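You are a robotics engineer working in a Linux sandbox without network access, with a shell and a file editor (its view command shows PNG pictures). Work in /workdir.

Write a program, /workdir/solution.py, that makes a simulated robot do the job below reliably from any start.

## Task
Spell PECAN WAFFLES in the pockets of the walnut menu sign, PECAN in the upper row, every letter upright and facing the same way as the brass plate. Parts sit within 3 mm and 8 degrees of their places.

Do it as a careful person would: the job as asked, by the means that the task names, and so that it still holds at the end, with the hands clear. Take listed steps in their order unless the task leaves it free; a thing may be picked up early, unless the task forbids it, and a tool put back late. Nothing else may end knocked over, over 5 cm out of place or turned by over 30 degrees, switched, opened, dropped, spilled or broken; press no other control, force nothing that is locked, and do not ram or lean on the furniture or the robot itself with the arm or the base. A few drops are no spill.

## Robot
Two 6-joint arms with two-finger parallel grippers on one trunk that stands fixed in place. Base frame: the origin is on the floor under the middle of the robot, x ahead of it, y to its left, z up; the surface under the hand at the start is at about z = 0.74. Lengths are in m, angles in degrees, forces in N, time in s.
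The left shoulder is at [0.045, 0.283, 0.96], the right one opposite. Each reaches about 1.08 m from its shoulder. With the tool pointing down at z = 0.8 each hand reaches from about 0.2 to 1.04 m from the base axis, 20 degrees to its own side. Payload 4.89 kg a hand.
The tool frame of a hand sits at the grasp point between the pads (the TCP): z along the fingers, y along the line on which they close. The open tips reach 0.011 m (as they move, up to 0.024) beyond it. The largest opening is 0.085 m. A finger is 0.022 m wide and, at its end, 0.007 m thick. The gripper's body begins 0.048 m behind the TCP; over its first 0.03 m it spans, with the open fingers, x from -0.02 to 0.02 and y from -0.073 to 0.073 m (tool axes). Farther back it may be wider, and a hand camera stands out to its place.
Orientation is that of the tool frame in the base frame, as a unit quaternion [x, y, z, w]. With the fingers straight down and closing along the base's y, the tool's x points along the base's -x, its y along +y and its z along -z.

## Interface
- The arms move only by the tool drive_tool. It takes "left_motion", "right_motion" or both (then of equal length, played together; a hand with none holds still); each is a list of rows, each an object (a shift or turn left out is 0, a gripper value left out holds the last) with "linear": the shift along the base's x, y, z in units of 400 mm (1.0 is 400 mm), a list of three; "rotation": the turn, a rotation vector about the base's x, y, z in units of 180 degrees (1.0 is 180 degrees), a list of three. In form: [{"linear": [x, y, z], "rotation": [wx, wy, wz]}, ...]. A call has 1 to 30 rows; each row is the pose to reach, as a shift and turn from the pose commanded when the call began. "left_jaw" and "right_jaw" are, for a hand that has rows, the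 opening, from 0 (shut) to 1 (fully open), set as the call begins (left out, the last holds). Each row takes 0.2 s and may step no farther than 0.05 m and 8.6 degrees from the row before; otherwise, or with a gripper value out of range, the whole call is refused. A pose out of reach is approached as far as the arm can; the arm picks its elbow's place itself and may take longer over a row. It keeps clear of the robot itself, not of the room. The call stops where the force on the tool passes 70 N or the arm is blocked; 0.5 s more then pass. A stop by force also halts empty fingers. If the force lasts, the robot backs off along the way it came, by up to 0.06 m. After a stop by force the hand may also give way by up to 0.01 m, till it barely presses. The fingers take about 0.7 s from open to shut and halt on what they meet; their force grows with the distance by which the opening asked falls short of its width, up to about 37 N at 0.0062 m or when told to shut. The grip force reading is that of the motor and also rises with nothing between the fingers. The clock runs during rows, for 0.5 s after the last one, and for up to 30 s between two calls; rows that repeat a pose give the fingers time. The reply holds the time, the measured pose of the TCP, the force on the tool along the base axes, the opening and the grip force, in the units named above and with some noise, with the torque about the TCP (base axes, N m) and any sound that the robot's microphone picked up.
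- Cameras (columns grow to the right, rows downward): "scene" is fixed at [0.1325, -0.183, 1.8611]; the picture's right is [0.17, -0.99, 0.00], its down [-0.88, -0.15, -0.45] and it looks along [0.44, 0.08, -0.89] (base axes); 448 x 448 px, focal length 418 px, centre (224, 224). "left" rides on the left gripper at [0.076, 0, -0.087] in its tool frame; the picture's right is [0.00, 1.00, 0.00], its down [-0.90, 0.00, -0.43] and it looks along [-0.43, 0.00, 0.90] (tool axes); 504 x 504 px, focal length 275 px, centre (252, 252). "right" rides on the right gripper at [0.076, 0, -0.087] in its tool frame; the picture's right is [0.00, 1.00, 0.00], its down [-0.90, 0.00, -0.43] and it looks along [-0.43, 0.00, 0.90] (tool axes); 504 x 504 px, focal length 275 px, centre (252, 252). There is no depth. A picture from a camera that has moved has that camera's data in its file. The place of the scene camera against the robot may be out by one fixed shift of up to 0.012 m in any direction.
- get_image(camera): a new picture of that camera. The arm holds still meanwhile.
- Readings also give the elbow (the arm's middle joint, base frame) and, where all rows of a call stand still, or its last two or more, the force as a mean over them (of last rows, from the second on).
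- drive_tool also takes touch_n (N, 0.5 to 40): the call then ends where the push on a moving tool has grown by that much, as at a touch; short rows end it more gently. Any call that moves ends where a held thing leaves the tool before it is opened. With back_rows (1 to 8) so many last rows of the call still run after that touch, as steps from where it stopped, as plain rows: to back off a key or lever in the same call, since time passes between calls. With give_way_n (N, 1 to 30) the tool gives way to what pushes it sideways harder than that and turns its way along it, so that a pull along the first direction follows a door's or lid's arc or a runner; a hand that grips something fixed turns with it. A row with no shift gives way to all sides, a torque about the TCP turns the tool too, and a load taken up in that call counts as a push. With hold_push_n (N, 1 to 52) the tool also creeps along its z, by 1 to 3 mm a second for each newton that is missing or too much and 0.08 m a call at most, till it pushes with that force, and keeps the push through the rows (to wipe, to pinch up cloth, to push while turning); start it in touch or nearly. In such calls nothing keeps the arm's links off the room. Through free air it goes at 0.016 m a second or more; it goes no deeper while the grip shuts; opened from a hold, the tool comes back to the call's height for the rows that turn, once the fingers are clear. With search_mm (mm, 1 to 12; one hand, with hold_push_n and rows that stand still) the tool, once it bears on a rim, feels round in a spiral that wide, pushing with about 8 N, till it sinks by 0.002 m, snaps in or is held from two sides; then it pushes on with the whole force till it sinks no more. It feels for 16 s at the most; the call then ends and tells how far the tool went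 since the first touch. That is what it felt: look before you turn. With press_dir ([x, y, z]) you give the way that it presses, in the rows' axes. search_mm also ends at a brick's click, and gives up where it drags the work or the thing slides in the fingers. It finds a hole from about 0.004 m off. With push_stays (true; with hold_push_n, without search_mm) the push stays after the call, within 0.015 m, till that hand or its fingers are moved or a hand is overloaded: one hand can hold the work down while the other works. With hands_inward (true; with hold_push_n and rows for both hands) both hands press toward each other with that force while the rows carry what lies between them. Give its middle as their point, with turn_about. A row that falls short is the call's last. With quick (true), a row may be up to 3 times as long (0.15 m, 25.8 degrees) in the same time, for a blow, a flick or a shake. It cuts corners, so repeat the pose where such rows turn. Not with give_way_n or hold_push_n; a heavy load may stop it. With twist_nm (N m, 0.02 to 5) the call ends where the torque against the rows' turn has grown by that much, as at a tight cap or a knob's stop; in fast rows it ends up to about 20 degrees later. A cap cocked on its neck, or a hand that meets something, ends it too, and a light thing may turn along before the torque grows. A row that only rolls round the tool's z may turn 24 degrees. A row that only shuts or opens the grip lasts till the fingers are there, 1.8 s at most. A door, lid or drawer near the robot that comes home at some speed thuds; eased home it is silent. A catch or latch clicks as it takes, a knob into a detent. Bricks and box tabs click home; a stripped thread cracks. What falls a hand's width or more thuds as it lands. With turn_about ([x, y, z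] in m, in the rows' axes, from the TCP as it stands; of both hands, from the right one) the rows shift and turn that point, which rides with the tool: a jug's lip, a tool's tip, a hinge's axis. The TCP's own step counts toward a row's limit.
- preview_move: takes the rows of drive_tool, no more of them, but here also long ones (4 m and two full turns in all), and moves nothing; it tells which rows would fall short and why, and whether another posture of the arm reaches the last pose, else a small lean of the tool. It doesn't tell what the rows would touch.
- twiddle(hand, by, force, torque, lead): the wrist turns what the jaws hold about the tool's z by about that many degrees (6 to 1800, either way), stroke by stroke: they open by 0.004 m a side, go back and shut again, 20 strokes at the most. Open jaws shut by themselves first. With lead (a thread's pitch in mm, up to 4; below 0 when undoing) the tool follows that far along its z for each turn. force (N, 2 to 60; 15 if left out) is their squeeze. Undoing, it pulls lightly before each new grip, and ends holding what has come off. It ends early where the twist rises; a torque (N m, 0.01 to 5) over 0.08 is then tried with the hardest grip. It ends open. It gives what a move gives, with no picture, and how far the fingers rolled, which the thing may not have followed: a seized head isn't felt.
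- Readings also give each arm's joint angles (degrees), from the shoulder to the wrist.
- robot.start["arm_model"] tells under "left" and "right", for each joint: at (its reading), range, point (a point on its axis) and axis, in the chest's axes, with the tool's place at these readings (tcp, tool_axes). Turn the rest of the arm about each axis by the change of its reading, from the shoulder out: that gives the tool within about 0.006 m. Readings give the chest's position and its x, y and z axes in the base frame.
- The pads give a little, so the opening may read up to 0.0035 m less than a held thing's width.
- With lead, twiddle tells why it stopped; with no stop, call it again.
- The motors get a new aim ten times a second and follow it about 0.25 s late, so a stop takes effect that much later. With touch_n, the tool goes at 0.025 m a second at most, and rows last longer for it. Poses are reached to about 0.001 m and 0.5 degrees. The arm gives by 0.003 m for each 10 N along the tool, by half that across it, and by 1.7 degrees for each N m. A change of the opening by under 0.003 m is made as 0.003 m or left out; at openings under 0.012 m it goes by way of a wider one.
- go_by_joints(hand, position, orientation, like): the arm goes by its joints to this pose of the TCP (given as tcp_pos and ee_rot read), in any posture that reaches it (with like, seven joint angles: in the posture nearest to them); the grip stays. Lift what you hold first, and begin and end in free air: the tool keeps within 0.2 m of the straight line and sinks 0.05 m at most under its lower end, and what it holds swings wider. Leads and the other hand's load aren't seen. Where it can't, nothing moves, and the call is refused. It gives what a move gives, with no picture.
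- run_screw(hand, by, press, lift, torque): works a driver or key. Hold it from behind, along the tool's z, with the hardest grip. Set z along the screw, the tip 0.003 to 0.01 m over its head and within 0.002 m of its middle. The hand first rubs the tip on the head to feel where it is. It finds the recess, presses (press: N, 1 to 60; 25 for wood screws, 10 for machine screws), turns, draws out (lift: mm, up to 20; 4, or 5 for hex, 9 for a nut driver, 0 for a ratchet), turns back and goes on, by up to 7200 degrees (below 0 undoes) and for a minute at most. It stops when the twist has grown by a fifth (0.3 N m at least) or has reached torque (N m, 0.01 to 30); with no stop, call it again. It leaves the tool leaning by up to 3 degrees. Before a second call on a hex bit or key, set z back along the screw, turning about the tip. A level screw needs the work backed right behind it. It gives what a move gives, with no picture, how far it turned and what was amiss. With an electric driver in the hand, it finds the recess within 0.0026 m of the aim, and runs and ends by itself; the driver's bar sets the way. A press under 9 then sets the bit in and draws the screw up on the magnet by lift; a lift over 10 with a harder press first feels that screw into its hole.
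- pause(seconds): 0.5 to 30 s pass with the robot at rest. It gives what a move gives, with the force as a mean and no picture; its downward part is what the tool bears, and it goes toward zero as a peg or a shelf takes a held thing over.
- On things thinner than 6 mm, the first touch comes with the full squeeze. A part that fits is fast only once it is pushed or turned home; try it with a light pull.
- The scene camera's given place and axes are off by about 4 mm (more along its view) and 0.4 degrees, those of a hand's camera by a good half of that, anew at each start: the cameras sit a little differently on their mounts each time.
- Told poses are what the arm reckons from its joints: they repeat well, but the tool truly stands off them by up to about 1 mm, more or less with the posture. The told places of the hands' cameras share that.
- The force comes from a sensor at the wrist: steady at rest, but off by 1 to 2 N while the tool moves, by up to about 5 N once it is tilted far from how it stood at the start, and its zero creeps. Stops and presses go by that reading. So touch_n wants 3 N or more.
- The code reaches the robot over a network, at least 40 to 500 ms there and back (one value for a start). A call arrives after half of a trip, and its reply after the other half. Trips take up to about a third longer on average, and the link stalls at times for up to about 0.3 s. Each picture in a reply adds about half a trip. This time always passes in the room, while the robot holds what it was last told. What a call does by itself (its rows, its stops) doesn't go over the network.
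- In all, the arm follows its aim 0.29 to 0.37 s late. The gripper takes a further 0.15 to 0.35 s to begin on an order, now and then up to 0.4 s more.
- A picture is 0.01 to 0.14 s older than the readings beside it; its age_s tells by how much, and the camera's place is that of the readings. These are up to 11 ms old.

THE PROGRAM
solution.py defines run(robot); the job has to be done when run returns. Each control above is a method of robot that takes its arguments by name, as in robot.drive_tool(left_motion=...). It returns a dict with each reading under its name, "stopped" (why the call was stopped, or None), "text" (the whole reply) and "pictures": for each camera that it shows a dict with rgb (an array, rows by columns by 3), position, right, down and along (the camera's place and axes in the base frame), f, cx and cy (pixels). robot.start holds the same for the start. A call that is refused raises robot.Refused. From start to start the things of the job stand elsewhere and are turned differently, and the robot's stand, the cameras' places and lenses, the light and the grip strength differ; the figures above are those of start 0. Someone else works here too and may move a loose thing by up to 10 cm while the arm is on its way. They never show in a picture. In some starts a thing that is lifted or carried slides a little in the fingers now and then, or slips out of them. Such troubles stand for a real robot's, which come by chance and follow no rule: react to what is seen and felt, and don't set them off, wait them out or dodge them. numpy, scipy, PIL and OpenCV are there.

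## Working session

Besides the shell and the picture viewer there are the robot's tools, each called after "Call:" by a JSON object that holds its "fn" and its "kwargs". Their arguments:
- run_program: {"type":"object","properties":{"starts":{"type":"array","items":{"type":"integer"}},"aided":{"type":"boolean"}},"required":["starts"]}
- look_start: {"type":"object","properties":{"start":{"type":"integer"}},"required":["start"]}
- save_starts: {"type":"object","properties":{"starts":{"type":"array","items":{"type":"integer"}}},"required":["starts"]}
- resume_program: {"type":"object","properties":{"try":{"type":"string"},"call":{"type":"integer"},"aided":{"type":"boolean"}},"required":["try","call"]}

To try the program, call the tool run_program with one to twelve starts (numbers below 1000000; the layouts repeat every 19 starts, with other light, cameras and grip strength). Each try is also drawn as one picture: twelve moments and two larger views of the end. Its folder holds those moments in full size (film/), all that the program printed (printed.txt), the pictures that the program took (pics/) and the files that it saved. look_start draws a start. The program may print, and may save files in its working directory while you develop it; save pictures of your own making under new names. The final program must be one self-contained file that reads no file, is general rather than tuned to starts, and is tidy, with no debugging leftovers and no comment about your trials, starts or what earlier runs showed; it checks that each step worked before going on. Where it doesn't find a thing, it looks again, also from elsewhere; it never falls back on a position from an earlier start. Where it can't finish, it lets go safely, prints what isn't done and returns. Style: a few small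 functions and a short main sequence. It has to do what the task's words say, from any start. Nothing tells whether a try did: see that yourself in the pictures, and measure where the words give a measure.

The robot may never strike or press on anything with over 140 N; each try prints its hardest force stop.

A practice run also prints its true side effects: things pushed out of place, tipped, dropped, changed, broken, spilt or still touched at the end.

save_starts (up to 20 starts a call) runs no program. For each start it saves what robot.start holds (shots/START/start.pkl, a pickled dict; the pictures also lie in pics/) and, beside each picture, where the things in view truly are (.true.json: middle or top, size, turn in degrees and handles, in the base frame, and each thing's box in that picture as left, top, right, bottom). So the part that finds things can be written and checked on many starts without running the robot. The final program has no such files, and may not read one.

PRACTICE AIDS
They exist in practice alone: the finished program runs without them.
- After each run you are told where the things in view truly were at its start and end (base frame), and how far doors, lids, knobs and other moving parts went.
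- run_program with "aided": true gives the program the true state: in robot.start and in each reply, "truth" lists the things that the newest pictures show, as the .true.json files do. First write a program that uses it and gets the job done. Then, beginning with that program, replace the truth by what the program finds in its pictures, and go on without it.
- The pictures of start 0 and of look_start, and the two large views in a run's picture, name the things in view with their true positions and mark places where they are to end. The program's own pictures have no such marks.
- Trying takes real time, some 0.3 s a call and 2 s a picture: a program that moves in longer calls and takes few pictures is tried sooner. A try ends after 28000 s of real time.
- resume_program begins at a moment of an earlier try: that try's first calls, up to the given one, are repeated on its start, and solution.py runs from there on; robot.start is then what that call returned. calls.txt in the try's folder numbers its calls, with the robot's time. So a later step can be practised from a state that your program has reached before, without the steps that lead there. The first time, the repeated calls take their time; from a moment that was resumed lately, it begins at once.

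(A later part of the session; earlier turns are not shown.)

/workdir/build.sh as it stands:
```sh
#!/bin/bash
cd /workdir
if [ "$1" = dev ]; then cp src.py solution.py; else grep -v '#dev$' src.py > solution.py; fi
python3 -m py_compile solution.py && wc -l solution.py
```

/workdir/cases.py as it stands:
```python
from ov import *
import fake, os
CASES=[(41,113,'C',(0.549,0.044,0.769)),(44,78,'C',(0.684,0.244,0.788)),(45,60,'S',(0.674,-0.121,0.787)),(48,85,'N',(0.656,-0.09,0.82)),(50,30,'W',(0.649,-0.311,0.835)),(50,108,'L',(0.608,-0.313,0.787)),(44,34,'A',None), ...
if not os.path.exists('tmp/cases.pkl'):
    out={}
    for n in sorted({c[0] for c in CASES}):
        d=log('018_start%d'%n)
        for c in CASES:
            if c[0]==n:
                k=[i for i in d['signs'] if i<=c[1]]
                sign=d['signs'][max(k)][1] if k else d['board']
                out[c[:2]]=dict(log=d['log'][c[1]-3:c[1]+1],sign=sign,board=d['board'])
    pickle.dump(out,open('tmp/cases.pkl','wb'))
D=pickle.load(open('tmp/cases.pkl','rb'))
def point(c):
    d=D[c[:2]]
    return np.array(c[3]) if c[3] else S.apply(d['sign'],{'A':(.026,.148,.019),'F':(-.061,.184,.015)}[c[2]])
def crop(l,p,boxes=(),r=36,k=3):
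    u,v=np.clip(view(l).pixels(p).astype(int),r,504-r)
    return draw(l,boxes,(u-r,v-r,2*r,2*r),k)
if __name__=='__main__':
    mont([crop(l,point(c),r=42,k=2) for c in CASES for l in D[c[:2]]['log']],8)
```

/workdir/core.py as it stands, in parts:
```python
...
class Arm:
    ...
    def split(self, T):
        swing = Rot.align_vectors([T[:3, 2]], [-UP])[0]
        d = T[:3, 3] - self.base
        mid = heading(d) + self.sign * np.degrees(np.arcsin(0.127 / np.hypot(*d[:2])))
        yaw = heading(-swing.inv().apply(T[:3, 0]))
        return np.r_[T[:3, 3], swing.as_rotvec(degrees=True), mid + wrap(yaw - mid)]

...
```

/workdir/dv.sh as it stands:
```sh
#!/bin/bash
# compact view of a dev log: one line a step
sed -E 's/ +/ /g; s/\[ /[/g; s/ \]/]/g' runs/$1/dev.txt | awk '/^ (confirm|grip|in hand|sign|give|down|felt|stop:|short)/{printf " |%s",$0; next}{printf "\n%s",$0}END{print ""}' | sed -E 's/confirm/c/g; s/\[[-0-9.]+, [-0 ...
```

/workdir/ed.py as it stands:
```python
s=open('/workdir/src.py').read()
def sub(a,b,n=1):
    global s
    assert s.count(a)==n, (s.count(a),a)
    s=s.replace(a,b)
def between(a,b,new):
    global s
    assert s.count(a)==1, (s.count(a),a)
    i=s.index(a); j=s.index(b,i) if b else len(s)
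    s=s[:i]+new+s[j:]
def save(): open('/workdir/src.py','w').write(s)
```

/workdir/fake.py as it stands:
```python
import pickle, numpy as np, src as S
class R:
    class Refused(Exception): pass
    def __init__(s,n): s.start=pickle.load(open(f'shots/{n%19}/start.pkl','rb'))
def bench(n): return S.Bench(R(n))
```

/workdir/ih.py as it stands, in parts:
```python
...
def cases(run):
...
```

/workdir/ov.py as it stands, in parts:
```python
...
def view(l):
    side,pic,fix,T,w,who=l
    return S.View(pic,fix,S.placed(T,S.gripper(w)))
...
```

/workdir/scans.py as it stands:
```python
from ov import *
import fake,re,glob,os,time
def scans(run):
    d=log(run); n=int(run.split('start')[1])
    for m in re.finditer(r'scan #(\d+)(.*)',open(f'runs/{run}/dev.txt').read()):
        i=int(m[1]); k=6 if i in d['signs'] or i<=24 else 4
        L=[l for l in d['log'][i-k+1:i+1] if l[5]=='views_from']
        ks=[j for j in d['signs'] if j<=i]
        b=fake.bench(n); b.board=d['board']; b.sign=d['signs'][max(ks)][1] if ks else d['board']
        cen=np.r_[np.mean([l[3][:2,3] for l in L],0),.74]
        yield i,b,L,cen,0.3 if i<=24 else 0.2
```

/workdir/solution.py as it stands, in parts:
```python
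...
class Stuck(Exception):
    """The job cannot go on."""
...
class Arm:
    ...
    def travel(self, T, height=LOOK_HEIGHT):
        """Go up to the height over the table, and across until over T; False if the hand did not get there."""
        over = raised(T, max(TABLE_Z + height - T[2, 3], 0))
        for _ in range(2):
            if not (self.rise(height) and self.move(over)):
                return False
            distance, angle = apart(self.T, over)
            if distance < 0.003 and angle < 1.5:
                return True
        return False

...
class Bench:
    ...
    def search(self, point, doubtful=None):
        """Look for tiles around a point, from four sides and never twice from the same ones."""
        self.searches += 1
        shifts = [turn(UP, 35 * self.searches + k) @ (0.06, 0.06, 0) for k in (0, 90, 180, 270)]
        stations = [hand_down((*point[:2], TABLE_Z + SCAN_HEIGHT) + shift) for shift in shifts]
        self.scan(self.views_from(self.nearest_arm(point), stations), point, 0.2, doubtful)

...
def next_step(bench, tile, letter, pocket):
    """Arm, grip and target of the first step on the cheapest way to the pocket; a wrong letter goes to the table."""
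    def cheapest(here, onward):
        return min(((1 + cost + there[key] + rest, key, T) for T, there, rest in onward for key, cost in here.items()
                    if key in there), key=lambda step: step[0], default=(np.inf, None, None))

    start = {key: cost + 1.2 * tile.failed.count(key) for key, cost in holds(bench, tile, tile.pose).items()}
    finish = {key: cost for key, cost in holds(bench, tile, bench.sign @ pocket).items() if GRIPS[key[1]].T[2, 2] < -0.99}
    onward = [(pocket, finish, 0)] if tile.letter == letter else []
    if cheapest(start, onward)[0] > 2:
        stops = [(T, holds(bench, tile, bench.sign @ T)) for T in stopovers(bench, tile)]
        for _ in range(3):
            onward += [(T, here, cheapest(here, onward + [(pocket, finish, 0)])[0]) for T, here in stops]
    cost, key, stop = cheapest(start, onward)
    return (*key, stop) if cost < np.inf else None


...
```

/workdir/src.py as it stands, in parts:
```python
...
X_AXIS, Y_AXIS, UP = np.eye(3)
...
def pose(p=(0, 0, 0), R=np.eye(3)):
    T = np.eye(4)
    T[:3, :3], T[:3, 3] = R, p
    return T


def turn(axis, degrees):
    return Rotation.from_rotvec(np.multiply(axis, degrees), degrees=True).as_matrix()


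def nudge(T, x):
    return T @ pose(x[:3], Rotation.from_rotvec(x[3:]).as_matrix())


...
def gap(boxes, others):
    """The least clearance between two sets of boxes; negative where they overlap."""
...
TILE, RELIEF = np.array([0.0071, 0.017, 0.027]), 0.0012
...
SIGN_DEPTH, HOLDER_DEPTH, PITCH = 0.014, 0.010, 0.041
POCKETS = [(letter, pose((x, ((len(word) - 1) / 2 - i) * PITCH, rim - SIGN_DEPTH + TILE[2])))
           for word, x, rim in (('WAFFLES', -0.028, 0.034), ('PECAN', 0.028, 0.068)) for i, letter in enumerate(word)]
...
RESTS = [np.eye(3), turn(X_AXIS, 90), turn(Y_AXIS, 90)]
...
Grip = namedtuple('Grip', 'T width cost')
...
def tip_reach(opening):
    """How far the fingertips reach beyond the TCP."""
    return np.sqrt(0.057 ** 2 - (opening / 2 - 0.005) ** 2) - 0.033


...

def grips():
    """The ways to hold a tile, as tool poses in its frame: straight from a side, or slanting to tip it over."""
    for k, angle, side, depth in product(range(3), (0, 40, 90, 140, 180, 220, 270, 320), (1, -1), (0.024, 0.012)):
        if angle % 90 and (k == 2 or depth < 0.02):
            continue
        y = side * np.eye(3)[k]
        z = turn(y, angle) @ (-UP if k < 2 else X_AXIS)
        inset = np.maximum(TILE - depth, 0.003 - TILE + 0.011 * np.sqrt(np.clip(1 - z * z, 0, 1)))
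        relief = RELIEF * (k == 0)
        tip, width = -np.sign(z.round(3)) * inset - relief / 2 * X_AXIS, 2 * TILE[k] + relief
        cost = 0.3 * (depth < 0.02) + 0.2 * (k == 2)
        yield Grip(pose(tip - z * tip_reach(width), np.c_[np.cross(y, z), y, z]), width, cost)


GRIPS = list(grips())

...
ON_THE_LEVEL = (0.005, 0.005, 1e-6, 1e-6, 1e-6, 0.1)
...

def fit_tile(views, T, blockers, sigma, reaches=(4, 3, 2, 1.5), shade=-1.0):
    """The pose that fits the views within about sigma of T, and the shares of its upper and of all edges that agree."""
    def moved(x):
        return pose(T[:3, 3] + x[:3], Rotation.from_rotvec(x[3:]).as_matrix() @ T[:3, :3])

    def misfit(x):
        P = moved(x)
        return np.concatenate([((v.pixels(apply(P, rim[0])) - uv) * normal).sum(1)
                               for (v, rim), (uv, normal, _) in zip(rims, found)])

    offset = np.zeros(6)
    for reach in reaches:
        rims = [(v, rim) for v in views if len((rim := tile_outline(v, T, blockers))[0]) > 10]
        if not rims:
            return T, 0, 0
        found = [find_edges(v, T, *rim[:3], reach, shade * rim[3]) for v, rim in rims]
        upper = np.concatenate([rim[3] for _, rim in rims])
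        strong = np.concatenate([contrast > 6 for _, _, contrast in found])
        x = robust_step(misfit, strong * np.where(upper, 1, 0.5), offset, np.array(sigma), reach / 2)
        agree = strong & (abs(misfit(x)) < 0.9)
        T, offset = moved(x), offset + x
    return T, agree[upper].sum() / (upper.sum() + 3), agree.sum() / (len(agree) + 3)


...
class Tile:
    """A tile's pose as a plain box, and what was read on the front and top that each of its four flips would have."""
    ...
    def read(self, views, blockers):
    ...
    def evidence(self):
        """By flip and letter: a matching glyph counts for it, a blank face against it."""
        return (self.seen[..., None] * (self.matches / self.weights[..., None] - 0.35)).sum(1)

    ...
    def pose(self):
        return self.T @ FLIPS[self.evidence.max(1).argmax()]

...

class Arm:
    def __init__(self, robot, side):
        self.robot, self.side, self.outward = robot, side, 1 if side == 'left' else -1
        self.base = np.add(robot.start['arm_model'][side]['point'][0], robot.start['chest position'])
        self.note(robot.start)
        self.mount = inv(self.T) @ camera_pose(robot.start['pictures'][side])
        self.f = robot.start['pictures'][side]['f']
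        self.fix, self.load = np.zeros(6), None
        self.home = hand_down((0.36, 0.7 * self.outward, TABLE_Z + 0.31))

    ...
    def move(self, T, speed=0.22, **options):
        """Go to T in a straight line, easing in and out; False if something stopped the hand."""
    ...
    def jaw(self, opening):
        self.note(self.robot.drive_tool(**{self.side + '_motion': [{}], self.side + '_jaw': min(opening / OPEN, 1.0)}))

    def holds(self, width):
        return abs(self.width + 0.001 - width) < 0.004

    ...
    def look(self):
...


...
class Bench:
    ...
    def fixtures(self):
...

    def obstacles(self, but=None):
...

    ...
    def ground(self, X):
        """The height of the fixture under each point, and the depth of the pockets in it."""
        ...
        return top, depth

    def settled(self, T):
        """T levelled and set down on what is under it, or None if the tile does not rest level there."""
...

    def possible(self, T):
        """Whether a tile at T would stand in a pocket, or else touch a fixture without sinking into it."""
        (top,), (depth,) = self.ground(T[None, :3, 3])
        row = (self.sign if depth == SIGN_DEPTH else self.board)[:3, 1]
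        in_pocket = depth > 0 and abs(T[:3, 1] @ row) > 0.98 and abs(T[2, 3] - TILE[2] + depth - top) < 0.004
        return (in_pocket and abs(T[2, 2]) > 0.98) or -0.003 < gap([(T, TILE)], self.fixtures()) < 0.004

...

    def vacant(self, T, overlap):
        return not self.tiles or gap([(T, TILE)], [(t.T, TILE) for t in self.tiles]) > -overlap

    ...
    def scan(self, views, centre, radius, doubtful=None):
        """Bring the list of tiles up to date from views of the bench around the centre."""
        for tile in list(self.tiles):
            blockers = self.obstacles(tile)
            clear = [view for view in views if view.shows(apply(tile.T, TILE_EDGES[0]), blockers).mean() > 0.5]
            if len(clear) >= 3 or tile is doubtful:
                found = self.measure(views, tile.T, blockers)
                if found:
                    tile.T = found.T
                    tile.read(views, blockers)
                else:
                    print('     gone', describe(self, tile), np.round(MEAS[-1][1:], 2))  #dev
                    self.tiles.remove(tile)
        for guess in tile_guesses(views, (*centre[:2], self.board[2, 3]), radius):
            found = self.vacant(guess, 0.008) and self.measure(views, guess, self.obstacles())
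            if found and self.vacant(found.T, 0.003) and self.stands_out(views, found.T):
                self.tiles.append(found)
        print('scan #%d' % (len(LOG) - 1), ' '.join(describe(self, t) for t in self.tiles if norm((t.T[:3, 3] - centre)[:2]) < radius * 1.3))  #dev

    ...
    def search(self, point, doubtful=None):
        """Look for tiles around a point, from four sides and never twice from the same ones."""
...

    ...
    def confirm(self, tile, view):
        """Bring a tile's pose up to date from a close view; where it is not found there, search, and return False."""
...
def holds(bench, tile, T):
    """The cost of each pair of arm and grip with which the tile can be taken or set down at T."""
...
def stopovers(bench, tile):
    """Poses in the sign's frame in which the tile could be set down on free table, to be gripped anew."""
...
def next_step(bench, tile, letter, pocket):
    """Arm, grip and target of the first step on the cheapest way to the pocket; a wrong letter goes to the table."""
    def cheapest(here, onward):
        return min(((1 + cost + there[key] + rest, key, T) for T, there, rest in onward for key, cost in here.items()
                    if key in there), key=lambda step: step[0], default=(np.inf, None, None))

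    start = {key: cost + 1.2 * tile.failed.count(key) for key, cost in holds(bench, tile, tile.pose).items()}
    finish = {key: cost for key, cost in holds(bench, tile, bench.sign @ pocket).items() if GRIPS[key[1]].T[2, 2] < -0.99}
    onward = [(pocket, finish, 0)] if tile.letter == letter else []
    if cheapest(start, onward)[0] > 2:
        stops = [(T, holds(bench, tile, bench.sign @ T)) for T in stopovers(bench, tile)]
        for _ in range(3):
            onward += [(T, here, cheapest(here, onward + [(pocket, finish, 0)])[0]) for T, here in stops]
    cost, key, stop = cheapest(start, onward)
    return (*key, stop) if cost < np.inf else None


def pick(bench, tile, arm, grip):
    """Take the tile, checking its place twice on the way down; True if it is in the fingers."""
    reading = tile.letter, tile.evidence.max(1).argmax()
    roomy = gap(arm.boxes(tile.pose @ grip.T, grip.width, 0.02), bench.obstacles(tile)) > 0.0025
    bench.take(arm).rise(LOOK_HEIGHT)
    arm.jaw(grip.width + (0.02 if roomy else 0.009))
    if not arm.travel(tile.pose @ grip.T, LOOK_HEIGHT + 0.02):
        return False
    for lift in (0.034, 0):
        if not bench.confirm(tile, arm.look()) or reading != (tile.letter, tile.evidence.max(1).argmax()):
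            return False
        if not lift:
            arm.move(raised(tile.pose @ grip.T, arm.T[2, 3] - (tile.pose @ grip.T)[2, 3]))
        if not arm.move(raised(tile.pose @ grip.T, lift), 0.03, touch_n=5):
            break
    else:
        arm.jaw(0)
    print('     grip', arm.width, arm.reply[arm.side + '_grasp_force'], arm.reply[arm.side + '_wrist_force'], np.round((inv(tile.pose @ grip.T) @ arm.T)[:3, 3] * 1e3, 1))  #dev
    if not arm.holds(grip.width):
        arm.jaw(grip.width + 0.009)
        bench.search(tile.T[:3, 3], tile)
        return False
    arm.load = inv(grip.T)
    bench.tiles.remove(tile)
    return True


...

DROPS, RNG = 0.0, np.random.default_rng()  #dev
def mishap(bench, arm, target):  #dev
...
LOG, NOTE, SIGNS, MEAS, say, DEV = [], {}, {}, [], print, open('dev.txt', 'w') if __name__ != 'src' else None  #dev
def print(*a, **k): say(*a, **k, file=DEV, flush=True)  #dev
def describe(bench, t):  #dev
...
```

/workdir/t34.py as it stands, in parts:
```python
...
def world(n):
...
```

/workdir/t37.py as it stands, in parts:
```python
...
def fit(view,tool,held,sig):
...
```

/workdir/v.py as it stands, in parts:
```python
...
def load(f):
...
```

```bash
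cd /workdir && export OMP_NUM_THREADS=1 OPENBLAS_NUM_THREADS=1 && python3 - <<'E'
import pickle,numpy as np
o=sum([pickle.load(open(f'tmp/t45_{x}.pkl','rb')) for x in 'ab'],[])
for x in o:
    t=np.degrees(np.arccos(min(1,abs(x[3][2,:3]).max())))
    if not x[2] and (t>3 and x[5]+x[6]<.85 or x[3][2,3]>.83 or x[5]+x[6]<.66): print(x[0][-2:],x[1],x[3][:3,3].round(3),int(t),np.round(x[4:7],2))
E
cat > t46.py <<'E'
import t34,src as S,numpy as np,sys,time
from itertools import product
from numpy.linalg import inv
def grips(variants):
    for k, angle, side, (depth,off) in product(range(3), (0, 40, 90, 140, 180, 220, 270, 320), (1, -1), variants):
        if angle % 90 and (k == 2 or depth < 0.02): continue
        y = side * np.eye(3)[k]; z = S.turn(y, angle) @ (-S.UP if k < 2 else S.X_AXIS); x=np.cross(y,z)
        inset = np.maximum(S.TILE - depth, 0.003 - S.TILE + 0.011 * np.sqrt(np.clip(1 - z * z, 0, 1)))
        relief = S.RELIEF * (k == 0)
        tip, width = -np.sign(z.round(3)) * inset - relief / 2 * S.X_AXIS + off*x*S.TILE, 2 * S.TILE[k] + relief
        yield S.Grip(S.pose(tip - z * S.tip_reach(width), np.c_[x, y, z]), width, 0)
sets={'old':[(.024,0),(.012,0)],'.8':[(.008,.8),(.008,-.8)],'1.1':[(.008,1.1),(.008,-1.1)],'sh':[(.005,0),(.005,1),(.005,-1)]}
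sets={k:list(grips(v)) for k,v in sets.items()}
rng=np.random.default_rng(0); b=t34.world(3); base=list(b.tiles); res=[]
for n in range(500):
    b.tiles=base+[S.Tile(b.sign@P) for l,P in S.POCKETS[:rng.integers(12)]]
    R=S.turn(S.UP,rng.uniform(0,360) if rng.random()<.6 else 90*rng.integers(4)+rng.normal(0,5))@S.RESTS[rng.choice(3,p=[.1,.2,.7])]; p=(rng.uniform(-.11,.09),rng.uniform(-.4,.4))
    ob=b.obstacles()
    for z in (0,.008,.012,.024,.034,.052,.068):
        T=b.sign@S.pose((*p,z+abs(R[2])@S.TILE+.0001),R)
        if S.gap([(T,S.TILE)],ob)>0: break
    else: continue
    if z>.012 and b.ground(T[None,:3,3])[0][0]<.74+z-.001: continue
    t=S.Tile(T); r=[]
    for k,g in sets.items(): S.GRIPS=g; r.append(bool(S.holds(b,t,T)))
    res.append(r)
res=np.array(res); print(len(res),(~res[:,0]).sum(),[(~res[:,0]&~res[:,k]).sum() for k in (1,2,3)],(~res.any(1)).sum())
E
time python3 t46.py
```

```text
44 72 [0.627 0.065 0.786] 0 [0.79 0.59 0.05]
44 91 [0.623 0.13  0.799] 6 [0.63 0.56 0.16]
45 89 [ 0.669 -0.025  0.802] 0 [0.59 0.47 0.13]
48 109 [ 0.644 -0.07   0.788] 0 [0.43 0.47 0.16]
50 24 [ 0.62  -0.251  0.791] 0 [0.61 0.56 0.03]
50 30 [ 0.649 -0.311  0.835] 0 [0.86 0.88 0.26]
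50 56 [ 0.65  -0.311  0.835] 0 [0.81 0.9  0.26]
50 90 [ 0.65  -0.311  0.835] 0 [0.83 0.82 0.27]
50 108 [ 0.65  -0.311  0.835] 0 [0.85 0.82 0.28]
50 116 [ 0.606 -0.314  0.791] 0 [0.71 0.57 0.03]
50 121 [ 0.65  -0.311  0.835] 0 [0.89 0.89 0.27]
50 137 [ 0.65  -0.311  0.835] 0 [0.79 0.82 0.27]
50 170 [ 0.65  -0.312  0.835] 0 [0.92 0.88 0.16]
50 224 [ 0.65  -0.312  0.835] 0 [0.94 0.88 0.26]
50 281 [ 0.65  -0.311  0.835] 0 [0.84 0.81 0.27]
50 301 [ 0.703 -0.038  0.774] 0 [0.69 0.58 0.  ]
50 311 [ 0.65  -0.312  0.835] 0 [0.9  0.84 0.26]
50 368 [ 0.65  -0.311  0.835] 0 [0.94 0.97 0.2 ]
50 378 [ 0.649 -0.311  0.835] 0 [0.87 0.85 0.27]
50 422 [ 0.649 -0.311  0.835] 0 [0.88 0.91 0.27]
52 24 [ 0.742 -0.263  0.775] 0 [0.67 0.55 0.11]
52 153 [0.647 0.298 0.767] 17 [0.85 0.82 0.  ]
206 27 [np.int64(8), np.int64(5), np.int64(2)] 2
real	0m13.454s
user	0m12.000s
sys	0m0.107s
```

```bash
cd /workdir && export OMP_NUM_THREADS=1 OPENBLAS_NUM_THREADS=1 && python3 - <<'E'
from ed import *
between("    def possible(self, T):","    def vacant(",'''    def possible(self, T, blockers):
        """Whether a tile at T would stick in a pocket, or else touch something without sinking into a fixture."""
        (top,), (depth,) = self.ground(T[None, :3, 3])
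        back = (self.sign if depth == SIGN_DEPTH else self.board)[:3, 0]
        in_pocket = depth > 0 and abs(T[:3, 0] @ back) > 0.98 and -0.004 < T[2, 3] - TILE[2] + depth - top < 0.007
        return in_pocket or (gap([(T, TILE)], self.fixtures()) > -0.004 and gap([(T, TILE)], blockers) < 0.004)

    def measure(self, views, T, blockers):
        """The tile that several views show at about T, or None. One that lies askew has to show more clearly."""
        tipped = [nudge(T, np.r_[0, 0, 0, angle * axis]) for axis in np.eye(3)[abs(T[2, :3]) < 0.5] for angle in (-0.5, 0.5)]
        fits = [fit_tile(views, start, blockers, [0.01] * 3 + [0.3] * 3) for start in [T] + tipped]
        T, upper, overall = max(fits, key=lambda fit: max(fit[2] + 0.1, 0.7) if fit is fits[0] else fit[2])
        level = self.settled(T)
        if level is not None:
            T, upper, overall = fit_tile(views, level, blockers, ON_THE_LEVEL, reaches=(2.5, 1.5))
        MEAS.append((T, upper, overall))  #dev
        if min(upper, overall) < 0.3 or not self.possible(T, blockers):
            return None
        tile = Tile(T, views, blockers)
        tile.score = overall, tile.legibility  #dev
        return tile if overall + tile.legibility > (0.75 if level is None else 0.57) else None

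''')
sub("self.vacant(guess, 0.008)","self.vacant(guess, 0.012)")
save()
E
cat > t47.py <<'E'
from scans import *
cv2.setNumThreads(1)
S.print=lambda *a,**k:None
out=[]
for run in sys.argv[2:]:
    txt=open(f'runs/{run}/dev.txt').read()
    for i,b,L,cen,r in scans(run):
        if len(L)<3: continue
        t0=time.time(); b.scan([view(l) for l in L],cen,r)
        old=re.search(r'scan #%d\b(.*)'%i,txt)[1].split()
        out.append((run,i,old,[(S.describe(b,t),t.score,t.T) for t in b.tiles],time.time()-t0))
        pickle.dump(out,open('tmp/t47_%s.pkl'%sys.argv[1],'wb'))
E
cat > t48.py <<'E'
import pickle,re,sys,numpy as np
o=sum([pickle.load(open(f'tmp/t47_{x}.pkl','rb')) for x in sys.argv[1]],[]); print(len(o),np.mean([x[4] for x in o]))
P=lambda t:np.array([int(x) for x in re.findall(r'-?\d+',t)[:3]]); last=None
for run,i,old,new,_ in o:
    ex=['%s %.2f+%.2f'%(n,*s) for n,s,_ in new if all(abs(P(n)-P(t)).max()>4 for t in old)]
    mi=[t for t in old if all(abs(P(n[0])-P(t)).max()>4 for n in new)] if i<=24 else []
    if run!=last: print('\n==',run[-2:],end=' '); last=run
    if ex or mi: print('#%d'%i,*ex,*(['MISS']+mi if mi else []),end='; ')
E
(timeout 570 python3 t47.py a 018_start41 018_start44 018_start45 018_start48 &  timeout 570 python3 t47.py b 018_start50 018_start52; wait); python3 t48.py ab
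```

```text
175 5.700072465624128

== 41 #113 a_(-69,71,30,tilt35) 0.94+0.00; #125 a_(-69,71,31,tilt37) 0.98+0.00; #140 a_(-69,71,30,tilt35) 0.97+0.00; 
== 44 #72 i(-29,60,47) 0.59+0.05; #78 C=(7,243,48,tilt42) 0.86+0.18; #137 C=(7,243,48,tilt43) 0.85+0.18; #145 C=(7,243,48,tilt42) 0.81+0.18; #153 C=(7,243,48,tilt42) 0.76+0.18; #157 C=(7,243,47,tilt42) 0.84+0.18; 
== 45 #60 S<(-29,-129,47,tilt25) 0.89+0.22; #65 Q(-26,-337,52,tilt5) 0.73+0.18; #69 O(-13,-333,41) 0.84+0.21; #73 B(-18,274,46) 0.65+0.14; #166 S<(-29,-130,48,tilt25) 0.89+0.16; 
== 48 #85 N_(-18,-102,80,tilt28) 0.87+0.14; #93 O(-13,-333,41) 0.85+0.15; #109 N_(-18,-102,81,tilt28) 0.88+0.14; #139 N_(-18,-102,82,tilt28) 0.81+0.14; 
== 50 #30 W(12,-108,95) 0.88+0.26; #56 W(12,-108,95) 0.91+0.26; #90 W(12,-107,95) 0.81+0.27; #108 W(12,-108,95) 0.82+0.28 l<(-29,-114,49,tilt27) 0.98+0.08; #116 L<(-28,-114,48,tilt27) 0.92+0.13; #121 W(12,-108,95) 0.89+0.27 L<(-29,-114,49,tilt27) 0.93+0.13; #137 W(12,-108,95) 0.82+0.27 l<(-29,-114,49,tilt27) 0.95+0.05; #170 L<(-30,-117,49,tilt19) 0.68+0.15 W(12,-108,95) 0.88+0.16; #224 W(11,-109,95) 0.88+0.26; #261 q(-26,-335,51) 0.54+0.16; #265 L<(-28,-118,47,tilt18) 0.85+0.17; #281 W(11,-108,95) 0.81+0.27 l<(-30,-117,48,tilt22) 0.91+0.06 T(56,-332,74,tilt5) 0.61+0.21; #311 W(11,-108,95) 0.84+0.26; #337 L<(-28,-119,47,tilt21) 0.92+0.10; #368 L<(-28,-118,48,tilt22) 0.96+0.13 W(12,-108,95) 0.97+0.20; #378 W(11,-109,95) 0.85+0.27 L<(-29,-118,48,tilt22) 0.97+0.09; #406 L<(-29,-118,48,tilt22) 0.98+0.16; #422 W(12,-108,95) 0.91+0.27 L<(-28,-117,48,tilt22) 0.87+0.11; 
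== 52 #101 a_(-51,356,26,tilt20) 0.86+0.00; 
```

```bash
cd /workdir && export OMP_NUM_THREADS=1 OPENBLAS_NUM_THREADS=1 && python3 - <<'E'
from ed import *
sub("reaches=(4, 3, 2, 1.5), shade","reaches=(5, 4, 3, 2, 1.5), shade")
save()
E
(timeout 570 python3 t47.py c $(cd runs; ls -d 016*) 018_start45 &  timeout 570 python3 t47.py d $(cd runs; ls -d 017*); wait); python3 t48.py cd | tr '\n' ' '
```

```text
94 8.904935096172576  == 39  == 40  == 42  == 43  == 46  == 47  == 49  == 53  == 45 #60 S<(-29,-129,47,tilt25) 0.89+0.22; #65 Q(-25,-337,52,tilt5) 0.73+0.18; #69 O(-13,-333,41) 0.85+0.21 S<(-29,-128,47,tilt17) 0.75+0.14; #73 B(-18,274,46) 0.65+0.14; #166 S<(-29,-130,48,tilt25) 0.89+0.16;  == 41  == 43  == 44  == 45  == 48  == 50  == 51  == 52  == 54  == 55  == 56  == 57 
```

```bash
cd /workdir && export OMP_NUM_THREADS=1 OPENBLAS_NUM_THREADS=1 && python3 - <<'E'
from ed import *
between("def grips():","GRIPS = list",'''def grips():
    """The ways to hold a tile, as tool poses in its frame: from a side, slanting to tip it over, or by its rim alone."""
    kinds = [(0.024, 0, 0), (0.012, 0, 0.3)] + [(0.006, aside, 1) for aside in (-1, 0, 1)]
    for k, angle, side, (depth, aside, cost) in product(range(3), (0, 40, 90, 140, 180, 220, 270, 320), (1, -1), kinds):
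        if angle % 90 and (k == 2 or cost):
            continue
        y = side * np.eye(3)[k]
        z = turn(y, angle) @ (-UP if k < 2 else X_AXIS)
        x, relief = np.cross(y, z), RELIEF * (k == 0)
        inset = np.maximum(TILE - depth, 0.003 - TILE + 0.011 * abs(x))
        tip, width = aside * x * TILE - np.sign(z.round(3)) * inset - relief / 2 * X_AXIS, 2 * TILE[k] + relief
        yield Grip(pose(tip - z * tip_reach(width), np.c_[x, y, z]), width, cost + 0.2 * (k == 2))


''')
sub('''    finish = {key: cost for key, cost in holds(bench, tile, bench.sign @ pocket).items() if GRIPS[key[1]].T[2, 2] < -0.99}
''','''    finish = {(arm, i): cost for (arm, i), cost in holds(bench, tile, bench.sign @ pocket).items()
              if GRIPS[i].T[2, 2] < -0.99 and GRIPS[i].cost < 1}
''')
between("    for lift in (0.034, 0):","    else:\n        arm.jaw(0)",'''    for lift in (0.034, 0):
        if not bench.confirm(tile, arm.look()) or reading != (tile.letter, tile.evidence.max(1).argmax()):
            return False
        if not lift:
            arm.move(drawn_back(tile.pose @ grip.T, 0.034))
        if not arm.move(drawn_back(tile.pose @ grip.T, lift), 0.03, touch_n=5):
            break
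''')
sub('''class Arm:
''','''def drawn_back(tool, distance):
    """A tool pose moved upward within the plane of the pads."""
    return pose(distance * (UP - tool[:3, 1] * tool[2, 1])) @ tool


class Arm:
''')
save()
E
python3 - <<'E'
import src as S, src_v3 as O, numpy as np
print(len(S.GRIPS), all(any(np.allclose(g.T,h.T,atol=1e-6) and g.cost==h.cost for g in S.GRIPS) for h in O.GRIPS))
E
rm -f dev.txt
cat > t49.py <<'E'
from cases import *
import time
S.print=lambda *a,**k:None
for c,filled in zip(CASES,(9,9,6,11,0,4,1,2)):
    d=D[c[:2]]; b=fake.bench(c[0]); b.sign,b.board=d['sign'],d['board']; vs=[view(l) for l in d['log']]; p=point(c)
    b.tiles=[S.Tile(b.sign@P) for l,P in S.POCKETS[:filled]]
    b.scan(vs,np.r_[np.mean([l[3][:2,3] for l in d['log']],0),.74],.2)
    t=min(b.tiles,key=lambda t:np.linalg.norm(t.T[:3,3]-p)); t0=time.time()
    H=S.holds(b,t,t.pose); st=S.next_step(b,t,c[2],S.POCKETS[filled][1])
    print(S.describe(b,t),len(H),round(min(H.values(),default=9),2),end=' ')
    if st: g=S.GRIPS[st[1]]; T=t.pose@g.T; print(st[0].side,st[1],round(g.width,3),g.cost,'z',T[2,2].round(2),'y',T[2,1].round(2),'up',st[2][2,2].round(),st[2] is S.POCKETS[filled][1],'%.1fs'%(time.time()-t0))
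E
python3 t49.py
```

```text
136 True
a_(-69,71,30,tilt35) 30 0.09 right 60 0.034 0.0 z -0.81 y -0.0 up 0.0 False 0.7s
C=(7,243,48,tilt42) 5 0.55 left 71 0.034 0.0 z -0.99 y -0.0 up 0.0 False 0.7s
S<(-29,-129,47,tilt25) 14 0.27 right 46 0.015 0.0 z -0.91 y 0.01 up 1.0 False 0.7s
N_(-18,-102,80,tilt28) 10 0.1 right 58 0.034 0.0 z -0.93 y -0.0 up 1.0 False 0.7s
W(12,-108,95) 25 0.07 right 48 0.034 0.0 z -1.0 y -0.0 up 1.0 True 0.1s
l<(-29,-114,49,tilt27) 6 1.07 right 112 0.054 0.5 z -0.89 y 0.46 up 0.0 False 0.7s
a_(26,148,19) 4 1.35 left 64 0.034 1.0 z -1.0 y -0.0 up 0.0 False 0.7s
F=(-61,184,15) 3 1.12 
```

```bash
cd /workdir && export OMP_NUM_THREADS=1 OPENBLAS_NUM_THREADS=1 && sed -e 's/for c,filled in zip(CASES,(9,9,6,11,0,4,1,2))/for c,filled in [(CASES[-1],2)]/' t49.py > t50.py && cat >> t50.py <<'E'
print([(S.describe(b,x),getattr(x,'score',0)) for x in b.tiles]); print([(a.side,i) for a,i in H], b.sign[:3,3])
for T in S.stopovers(b,t)[12:]: print([(a.side[0],i) for a,i in S.holds(b,t,b.sign@T) if (a,i) in H])
print([(a.side,i) for a,i in S.holds(b,t,b.sign@S.POCKETS[2][1])])
E
python3 t50.py; ./dv.sh 018_start52 | sed -n 8,18p | cut -c1-260
```

```text
F=(-61,184,15) 3 1.12 [('W(-28,124,47)', 0), ('A(-28,83,47)', 0), ('F(-28,42,47)', (np.float64(0.7985074626865671), np.float64(0.26565686168501107))), ('F=(-61,184,15)', (np.float64(0.7275280898876404), np.float64(0.1571797842853233)))]
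[('right', 69), ('left', 69), ('left', 86)] [ 0.77711522 -0.03836039  0.74011625]
[('l', 69), ('l', 86)]
[('r', 69), ('l', 69), ('l', 86)]
[('r', 69), ('l', 69), ('l', 86)]
[('r', 69), ('l', 69), ('l', 86)]
[]
[]
[]
[]
[]
 step A(-50,355,35) left grip 2 .015 lean 0 pocket t 95.2 | c 1.03 [0.3 0.5] 1.1 #29 | c 1.12 [0.3 0.] 0.2 #30 | grip .0148 27.4 [-0.6 -0.1 -0.3]
 DROP at [-29. 89. 185.]
 LOST [0.729 .041 .925] 0.0
scan #34 B(-12,278,41) C(-64,241,35) F(60,278,69) F(60,221,69) W(-28,123,47) A=(-15,40,41)
 step A=(-15,40,41) right grip 50 .054 lean 0 stop up 0 t 165.8 | c 1.13 [0.2 0.3] 0.2 #35 | c 1.13 [-0. -0.4] 0.2 #36 | grip .054 26.6 [-0.1 0.2 -0.3] | down [0.2 0.1 0.2]  | c .81 [-0.2 0.6] 0.3 #37
 step A=(-170,2,7) right grip 46 .034 lean 50 stop up 1 t 255.9 | c 1.12 [0.1 -1.8] 0.3 #38 | c .92 [-0. -0.1] 0.1 #39 | grip .034 27.2 [0.2 -0.1 0.5] | down [0. -0.1 0.8]  | c 1.19 [-0.9 -0.3] 0.4 #40
 step A(-171,1,27) left grip 0 .015 lean 0 pocket t 217.7 | c 1.13 [0.8 -0.6] 0.3 #41 | c 1.13 [0.5 0.2] 0.3 #42 | grip .0148 26.5 [-0. 0.4 -0.7] | ih .93/0.90 [0.2 0.2 0.3] #43 | sign .97 [-0.3 -0.1] .03 total [0.2 -0.8] #43 | give [0.4 0.1 6.6] 0.4 | down [0
 step F(60,222,69) left grip 0 .015 lean 0 pocket t 346.8 | c 1.08 [-0.3 -1.1] 1.2 #45 | c 1.12 [-0.2 0.1] 0.3 #46 | grip .0148 26.7 [-0.2 0.6 0.3] | ih .93/0.86 [-0.5 0.1 0.7] #47 | sign .99 [0.3 0.2] .08 total [0.2 -0.9] #47 | give [0.2 0.1 6.7] 0.1 | down [
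 step F(60,278,69) left grip 0 .015 lean 0 pocket t 378.0 | c 1.12 [-0.4 -1.] 0.1 #49 | c 1.11 [0.3 -0.1] 0.0 #50 | grip .0148 27.1 [0.2 0.2 0.4] | stop: nd): the held thing left the tool; the commanded pose is now the measured o [2.5 36.8 -0.1] 
 LOST [0.752 -0.008 .925] 0.0
scan #54 B(-12,278,41) C(-64,242,35) L(-87,-211,35) W(-28,124,47) A(-28,83,47) F(-28,42,47) F=(-61,184,15)
```

```bash
cd /workdir && python3 - <<'E'
from ed import *
sub('''        for _ in range(2):
            for letter, pocket in POCKETS:''','''        for _ in range(3):
            for letter, pocket in POCKETS:''')
sub('''        self.searches += 1
''','''        self.searches += 1
        if DROPS and self.searches > 26: raise Stuck('dev limit')  #dev
''')
save()
E
./build.sh dev && sed -i 's/^DROPS, RNG = 0.0,/DROPS, RNG = 0.25,/' solution.py && grep -n '^DROPS' solution.py
```

```text
1023 solution.py
992:DROPS, RNG = 0.25, np.random.default_rng()  #dev
```

Call:
{"fn": "run_program", "kwargs": {"starts": [41,44,45,48,50,52]}}

```text
start 41: the program ran to its end; ended at 1307 s after 586 calls; force stops 0; side effects: none; picture: runs/020_start41/film.png
truly, at the start (base frame, m): letter a tile middle [0.54, 0.227, 0.775], turned 165.0 degrees; letter a tile middle [0.572, 0.464, 0.747], turned -177.0 degrees; letter c tile middle [0.515, 0.385, 0.775], turned -27.0 degrees; letter e tile middle [0.632, 0.376, 0.809], turned -82.0 degrees; letter e tile middle [0.64, 0.321, 0.809], turned -82.0 degrees; letter f tile middle [0.647, 0.265, 0.809], turned -82.0 degrees; letter f tile middle [0.654, 0.21, 0.809], turned -82.0 degrees; letter l tile middle [0.641, -0.238, 0.781], turned -82.0 degrees; letter n tile middle [0.601, -0.47, 0.767], turned -159.0 degrees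; letter p tile middle [0.619, -0.361, 0.775], turned -169.0 degrees; letter s tile middle [0.72, -0.284, 0.809], turned -82.0 degrees; letter w tile middle [0.735, -0.395, 0.809], turned -82.0 degrees; letter r tile middle [0.713, -0.228, 0.809], turned -82.0 degrees; letter t tile middle [0.727, -0.339, 0.809], turned -82.0 degrees; left letter holder middle [0.608, 0.288, 0.77], turned -82.0 degrees; letter o tile middle [0.656, -0.349, 0.781], turned -82.0 degrees
truly, at the end (base frame, m): letter a tile middle [0.587, 0.06, 0.787], turned -83.0 degrees; letter a tile middle [0.658, -0.054, 0.821], turned -83.0 degrees; letter c tile middle [0.653, -0.013, 0.821], turned -83.0 degrees; letter e tile middle [0.648, 0.027, 0.821], turned -82.0 degrees; letter e tile middle [0.608, -0.101, 0.787], turned -82.0 degrees; letter f tile middle [0.598, -0.021, 0.787], turned -82.0 degrees; letter f tile middle [0.592, 0.021, 0.787], turned -83.0 degrees; letter l tile middle [0.603, -0.062, 0.787], turned -83.0 degrees; letter n tile middle [0.664, -0.095, 0.821], turned -82.0 degrees; letter p tile middle [0.642, 0.067, 0.821], turned -83.0 degrees; letter s tile middle [0.613, -0.143, 0.787], turned -83.0 degrees; letter w tile middle [0.582, 0.102, 0.787], turned -83.0 degrees
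missing [] searches 12

start 44: the program ran to its end; ended at 1229 s after 598 calls; force stops 0; side effects: none; picture: runs/020_start44/film.png
truly, at the start (base frame, m): letter a tile middle [0.631, 0.318, 0.775], turned 21.0 degrees; letter a tile middle [0.623, 0.436, 0.775], turned -46.0 degrees; letter c tile middle [0.622, 0.25, 0.775], turned 91.0 degrees; letter e tile middle [0.752, 0.382, 0.809], turned -97.0 degrees; letter e tile middle [0.745, 0.327, 0.809], turned -97.0 degrees; letter f tile middle [0.739, 0.271, 0.809], turned -97.0 degrees; letter f tile middle [0.732, 0.215, 0.809], turned -97.0 degrees; letter l tile middle [0.61, -0.216, 0.781], turned -97.0 degrees; letter n tile middle [0.5, -0.332, 0.767], turned 3.0 degrees; letter p tile middle [0.539, -0.282, 0.775], turned 114.0 degrees; letter s tile middle [0.675, -0.279, 0.809], turned -97.0 degrees; letter w tile middle [0.662, -0.391, 0.809], turned -97.0 degrees; letter r tile middle [0.682, -0.224, 0.809], turned -97.0 degrees; walnut menu sign middle [0.649, 0.002, 0.778], turned -97.0 degrees; sign board middle [0.691, -0.002, 0.744], turned -97.0 degrees; letter b tile middle [0.667, 0.279, 0.781], turned -97.0 degrees
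truly, at the end (base frame, m): letter a tile middle [0.671, -0.042, 0.821], turned -96.0 degrees; letter a tile middle [0.63, 0.086, 0.787], turned -96.0 degrees; letter c tile middle [0.675, -0.001, 0.821], turned -97.0 degrees; letter e tile middle [0.681, 0.041, 0.821], turned -96.0 degrees; letter e tile middle [0.611, -0.076, 0.787], turned -97.0 degrees; letter f tile middle [0.625, 0.046, 0.787], turned -96.0 degrees; letter f tile middle [0.621, 0.005, 0.787], turned -97.0 degrees; letter l tile middle [0.616, -0.036, 0.787], turned -97.0 degrees; letter n tile middle [0.667, -0.083, 0.821], turned -97.0 degrees; letter p tile middle [0.686, 0.08, 0.821], turned -97.0 degrees; letter s tile middle [0.606, -0.116, 0.787], turned -97.0 degrees; letter w tile middle [0.634, 0.127, 0.787], turned -97.0 degrees
missing [] searches 6

start 45: the program ran to its end; ended at 1843 s after 825 calls; force stops 0; side effects: none; picture: runs/020_start45/film.png
truly, at the start (base frame, m): letter a tile middle [0.685, 0.463, 0.767], turned 160.0 degrees; letter a tile middle [0.61, 0.467, 0.747], turned 174.0 degrees; letter c tile middle [0.634, 0.212, 0.775], turned 138.0 degrees; letter e tile middle [0.74, 0.4, 0.809], turned -88.0 degrees; letter e tile middle [0.743, 0.345, 0.809], turned -88.0 degrees; letter f tile middle [0.745, 0.289, 0.809], turned -88.0 degrees; letter f tile middle [0.747, 0.233, 0.809], turned -88.0 degrees; letter l tile middle [0.603, -0.2, 0.767], turned 124.0 degrees; letter n tile middle [0.607, -0.414, 0.767], turned 60.0 degrees; letter p tile middle [0.642, -0.241, 0.775], turned 91.0 degrees; letter s tile middle [0.766, -0.265, 0.809], turned -88.0 degrees; letter w tile middle [0.771, -0.377, 0.809], turned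 -88.0 degrees; letter b tile middle [0.673, 0.286, 0.781], turned -88.0 degrees; left letter holder middle [0.708, 0.315, 0.77], turned -88.0 degrees; walnut menu sign middle [0.697, 0.009, 0.778], turned -88.0 degrees; sign board middle [0.74, 0.011, 0.744], turned -88.0 degrees
truly, at the end (base frame, m): letter a tile middle [0.666, 0.09, 0.787], turned -88.0 degrees; letter a tile middle [0.726, -0.03, 0.821], turned -88.0 degrees; letter c tile middle [0.725, 0.01, 0.821], turned -88.0 degrees; letter e tile middle [0.672, -0.074, 0.787], turned -88.0 degrees; letter e tile middle [0.724, 0.051, 0.821], turned -88.0 degrees; letter f tile middle [0.668, 0.049, 0.787], turned -87.0 degrees; letter f tile middle [0.669, 0.009, 0.787], turned -88.0 degrees; letter l tile middle [0.67, -0.033, 0.787], turned -88.0 degrees; letter n tile middle [0.728, -0.071, 0.821], turned -88.0 degrees; letter p tile middle [0.721, 0.092, 0.821], turned -88.0 degrees; letter s tile middle [0.674, -0.115, 0.787], turned -88.0 degrees; letter w tile middle [0.664, 0.131, 0.787], turned -90.0 degrees
missing [] searches 15

start 48: the program ran to its end; ended at 1464 s after 611 calls; force stops 0; side effects: none; picture: runs/020_start48/film.png
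truly, at the start (base frame, m): letter a tile middle [0.657, 0.474, 0.747], turned 173.0 degrees; letter a tile middle [0.611, 0.227, 0.775], turned -99.0 degrees; letter c tile middle [0.66, 0.233, 0.781], turned -90.0 degrees; letter e tile middle [0.733, 0.401, 0.809], turned -90.0 degrees; letter e tile middle [0.732, 0.345, 0.809], turned -90.0 degrees; letter f tile middle [0.732, 0.289, 0.809], turned -90.0 degrees; letter f tile middle [0.732, 0.233, 0.809], turned -90.0 degrees; letter l tile middle [0.66, -0.209, 0.781], turned -90.0 degrees; letter n tile middle [0.601, -0.229, 0.775], turned -105.0 degrees; letter p tile middle [0.57, -0.34, 0.767], turned -104.0 degrees; letter s tile middle [0.732, -0.265, 0.809], turned -90.0 degrees; letter w tile middle [0.732, -0.377, 0.809], turned -90.0 degrees; walnut menu sign middle [0.674, 0.012, 0.778], turned -90.0 degrees; letter r tile middle [0.732, -0.209, 0.809], turned -90.0 degrees; letter b tile middle [0.66, 0.289, 0.781], turned -90.0 degrees; sign board middle [0.717, 0.012, 0.744], turned -90.0 degrees
truly, at the end (base frame, m): letter a tile middle [0.702, -0.03, 0.821], turned -90.0 degrees; letter a tile middle [0.645, 0.094, 0.787], turned -90.0 degrees; letter c tile middle [0.701, 0.012, 0.821], turned -90.0 degrees; letter e tile middle [0.701, 0.053, 0.821], turned -90.0 degrees; letter e tile middle [0.645, -0.07, 0.787], turned -90.0 degrees; letter f tile middle [0.645, 0.012, 0.787], turned -90.0 degrees; letter f tile middle [0.645, 0.053, 0.787], turned -90.0 degrees; letter l tile middle [0.645, -0.03, 0.787], turned -91.0 degrees; letter n tile middle [0.701, -0.07, 0.821], turned -90.0 degrees; letter p tile middle [0.701, 0.093, 0.821], turned -90.0 degrees; letter s tile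 middle [0.644, -0.112, 0.787], turned -90.0 degrees; letter w tile middle [0.645, 0.134, 0.787], turned -90.0 degrees
missing [] searches 7

start 50: the program ran to its end; ended at 2060 s after 941 calls; force stops 0; side effects: none; picture: runs/020_start50/film.png
truly, at the start (base frame, m): letter a tile middle [0.69, 0.186, 0.775], turned -102.0 degrees; letter a tile middle [0.659, 0.07, 0.775], turned -79.0 degrees; letter c tile middle [0.69, 0.016, 0.781], turned -101.0 degrees; letter e tile middle [0.793, 0.167, 0.809], turned -101.0 degrees; letter e tile middle [0.782, 0.112, 0.809], turned -101.0 degrees; letter f tile middle [0.771, 0.057, 0.809], turned -101.0 degrees; letter f tile middle [0.76, 0.002, 0.809], turned -101.0 degrees; letter l tile middle [0.603, -0.417, 0.781], turned -101.0 degrees; letter n tile middle [0.469, -0.54, 0.747], turned -68.0 degrees; letter p tile middle [0.476, -0.611, 0.767], turned 61.0 degrees; letter s tile middle [0.662, -0.486, 0.809], turned -101.0 degrees; letter w tile middle [0.64, -0.596, 0.809], turned -101.0 degrees; letter r tile middle [0.673, -0.431, 0.809], turned -101.0 degrees; letter t tile middle [0.651, -0.541, 0.809], turned -101.0 degrees; letter o tile middle [0.581, -0.527, 0.781], turned -101.0 degrees; right letter holder middle [0.622, -0.507, 0.77], turned -101.0 degrees
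truly, at the end (base frame, m): letter a tile middle [0.678, -0.248, 0.821], turned -101.0 degrees; letter a tile middle [0.648, -0.117, 0.787], turned -102.0 degrees; letter c tile middle [0.686, -0.209, 0.821], turned -101.0 degrees; letter e tile middle [0.695, -0.169, 0.821], turned -101.0 degrees; letter e tile middle [0.615, -0.278, 0.787], turned -102.0 degrees; letter f tile middle [0.64, -0.157, 0.787], turned -101.0 degrees; letter f tile middle [0.631, -0.198, 0.787], turned -101.0 degrees; letter l tile middle [0.623, -0.238, 0.787], turned -101.0 degrees; letter n tile middle [0.67, -0.29, 0.821], turned -101.0 degrees; letter p tile middle [0.702, -0.128, 0.821], turned -101.0 degrees; letter s tile middle [0.607, -0.318, 0.787], turned -102.0 degrees; letter w tile middle [0.656, -0.077, 0.787], turned -101.0 degrees; letter o tile middle [0.581, -0.527, 0.781], turned -101.0 degrees; letter t tile middle [0.651, -0.541, 0.809], turned -101.0 degrees; right letter holder middle [0.622, -0.507, 0.77], turned -101.0 degrees
missing [] searches 11

start 52: the program ran to its end; ended at 888 s after 433 calls; force stops 0; side effects: none; picture: runs/020_start52/film.png
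truly, at the start (base frame, m): letter a tile middle [0.681, 0.423, 0.747], turned -124.0 degrees; letter a tile middle [0.645, 0.296, 0.775], turned -163.0 degrees; letter c tile middle [0.66, 0.181, 0.775], turned 101.0 degrees; letter e tile middle [0.744, 0.354, 0.809], turned -77.0 degrees; letter e tile middle [0.757, 0.299, 0.809], turned -77.0 degrees; letter f tile middle [0.77, 0.245, 0.809], turned -77.0 degrees; letter f tile middle [0.783, 0.19, 0.809], turned -77.0 degrees; letter l tile middle [0.743, -0.264, 0.775], turned 158.0 degrees; letter n tile middle [0.785, -0.361, 0.775], turned -52.0 degrees; letter p tile middle [0.804, -0.453, 0.775], turned -159.0 degrees; letter s tile middle [0.898, -0.294, 0.809], turned -77.0 degrees; letter w tile middle [0.924, -0.403, 0.809], turned -77.0 degrees; letter b tile middle [0.7, 0.228, 0.781], turned -77.0 degrees; walnut menu sign middle [0.777, -0.038, 0.778], turned -77.0 degrees; left letter holder middle [0.729, 0.264, 0.77], turned -77.0 degrees; letter r tile middle [0.885, -0.24, 0.809], turned -77.0 degrees
truly, at the end (base frame, m): letter a tile middle [0.815, -0.071, 0.821], turned -77.0 degrees; letter a tile middle [0.732, 0.036, 0.787], turned -77.0 degrees; letter c tile middle [0.805, -0.031, 0.821], turned -77.0 degrees; letter e tile middle [0.796, 0.008, 0.821], turned -77.0 degrees; letter e tile middle [0.769, -0.123, 0.787], turned -77.0 degrees; letter f tile middle [0.751, -0.044, 0.787], turned -77.0 degrees; letter f tile middle [0.742, -0.004, 0.787], turned -77.0 degrees; letter l tile middle [0.759, -0.083, 0.787], turned -77.0 degrees; letter n tile middle [0.823, -0.111, 0.821], turned -77.0 degrees; letter p tile middle [0.787, 0.049, 0.821], turned -77.0 degrees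; letter s tile middle [0.778, -0.163, 0.787], turned -77.0 degrees; letter w tile middle [0.723, 0.076, 0.787], turned -77.0 degrees
missing [] searches 1
```

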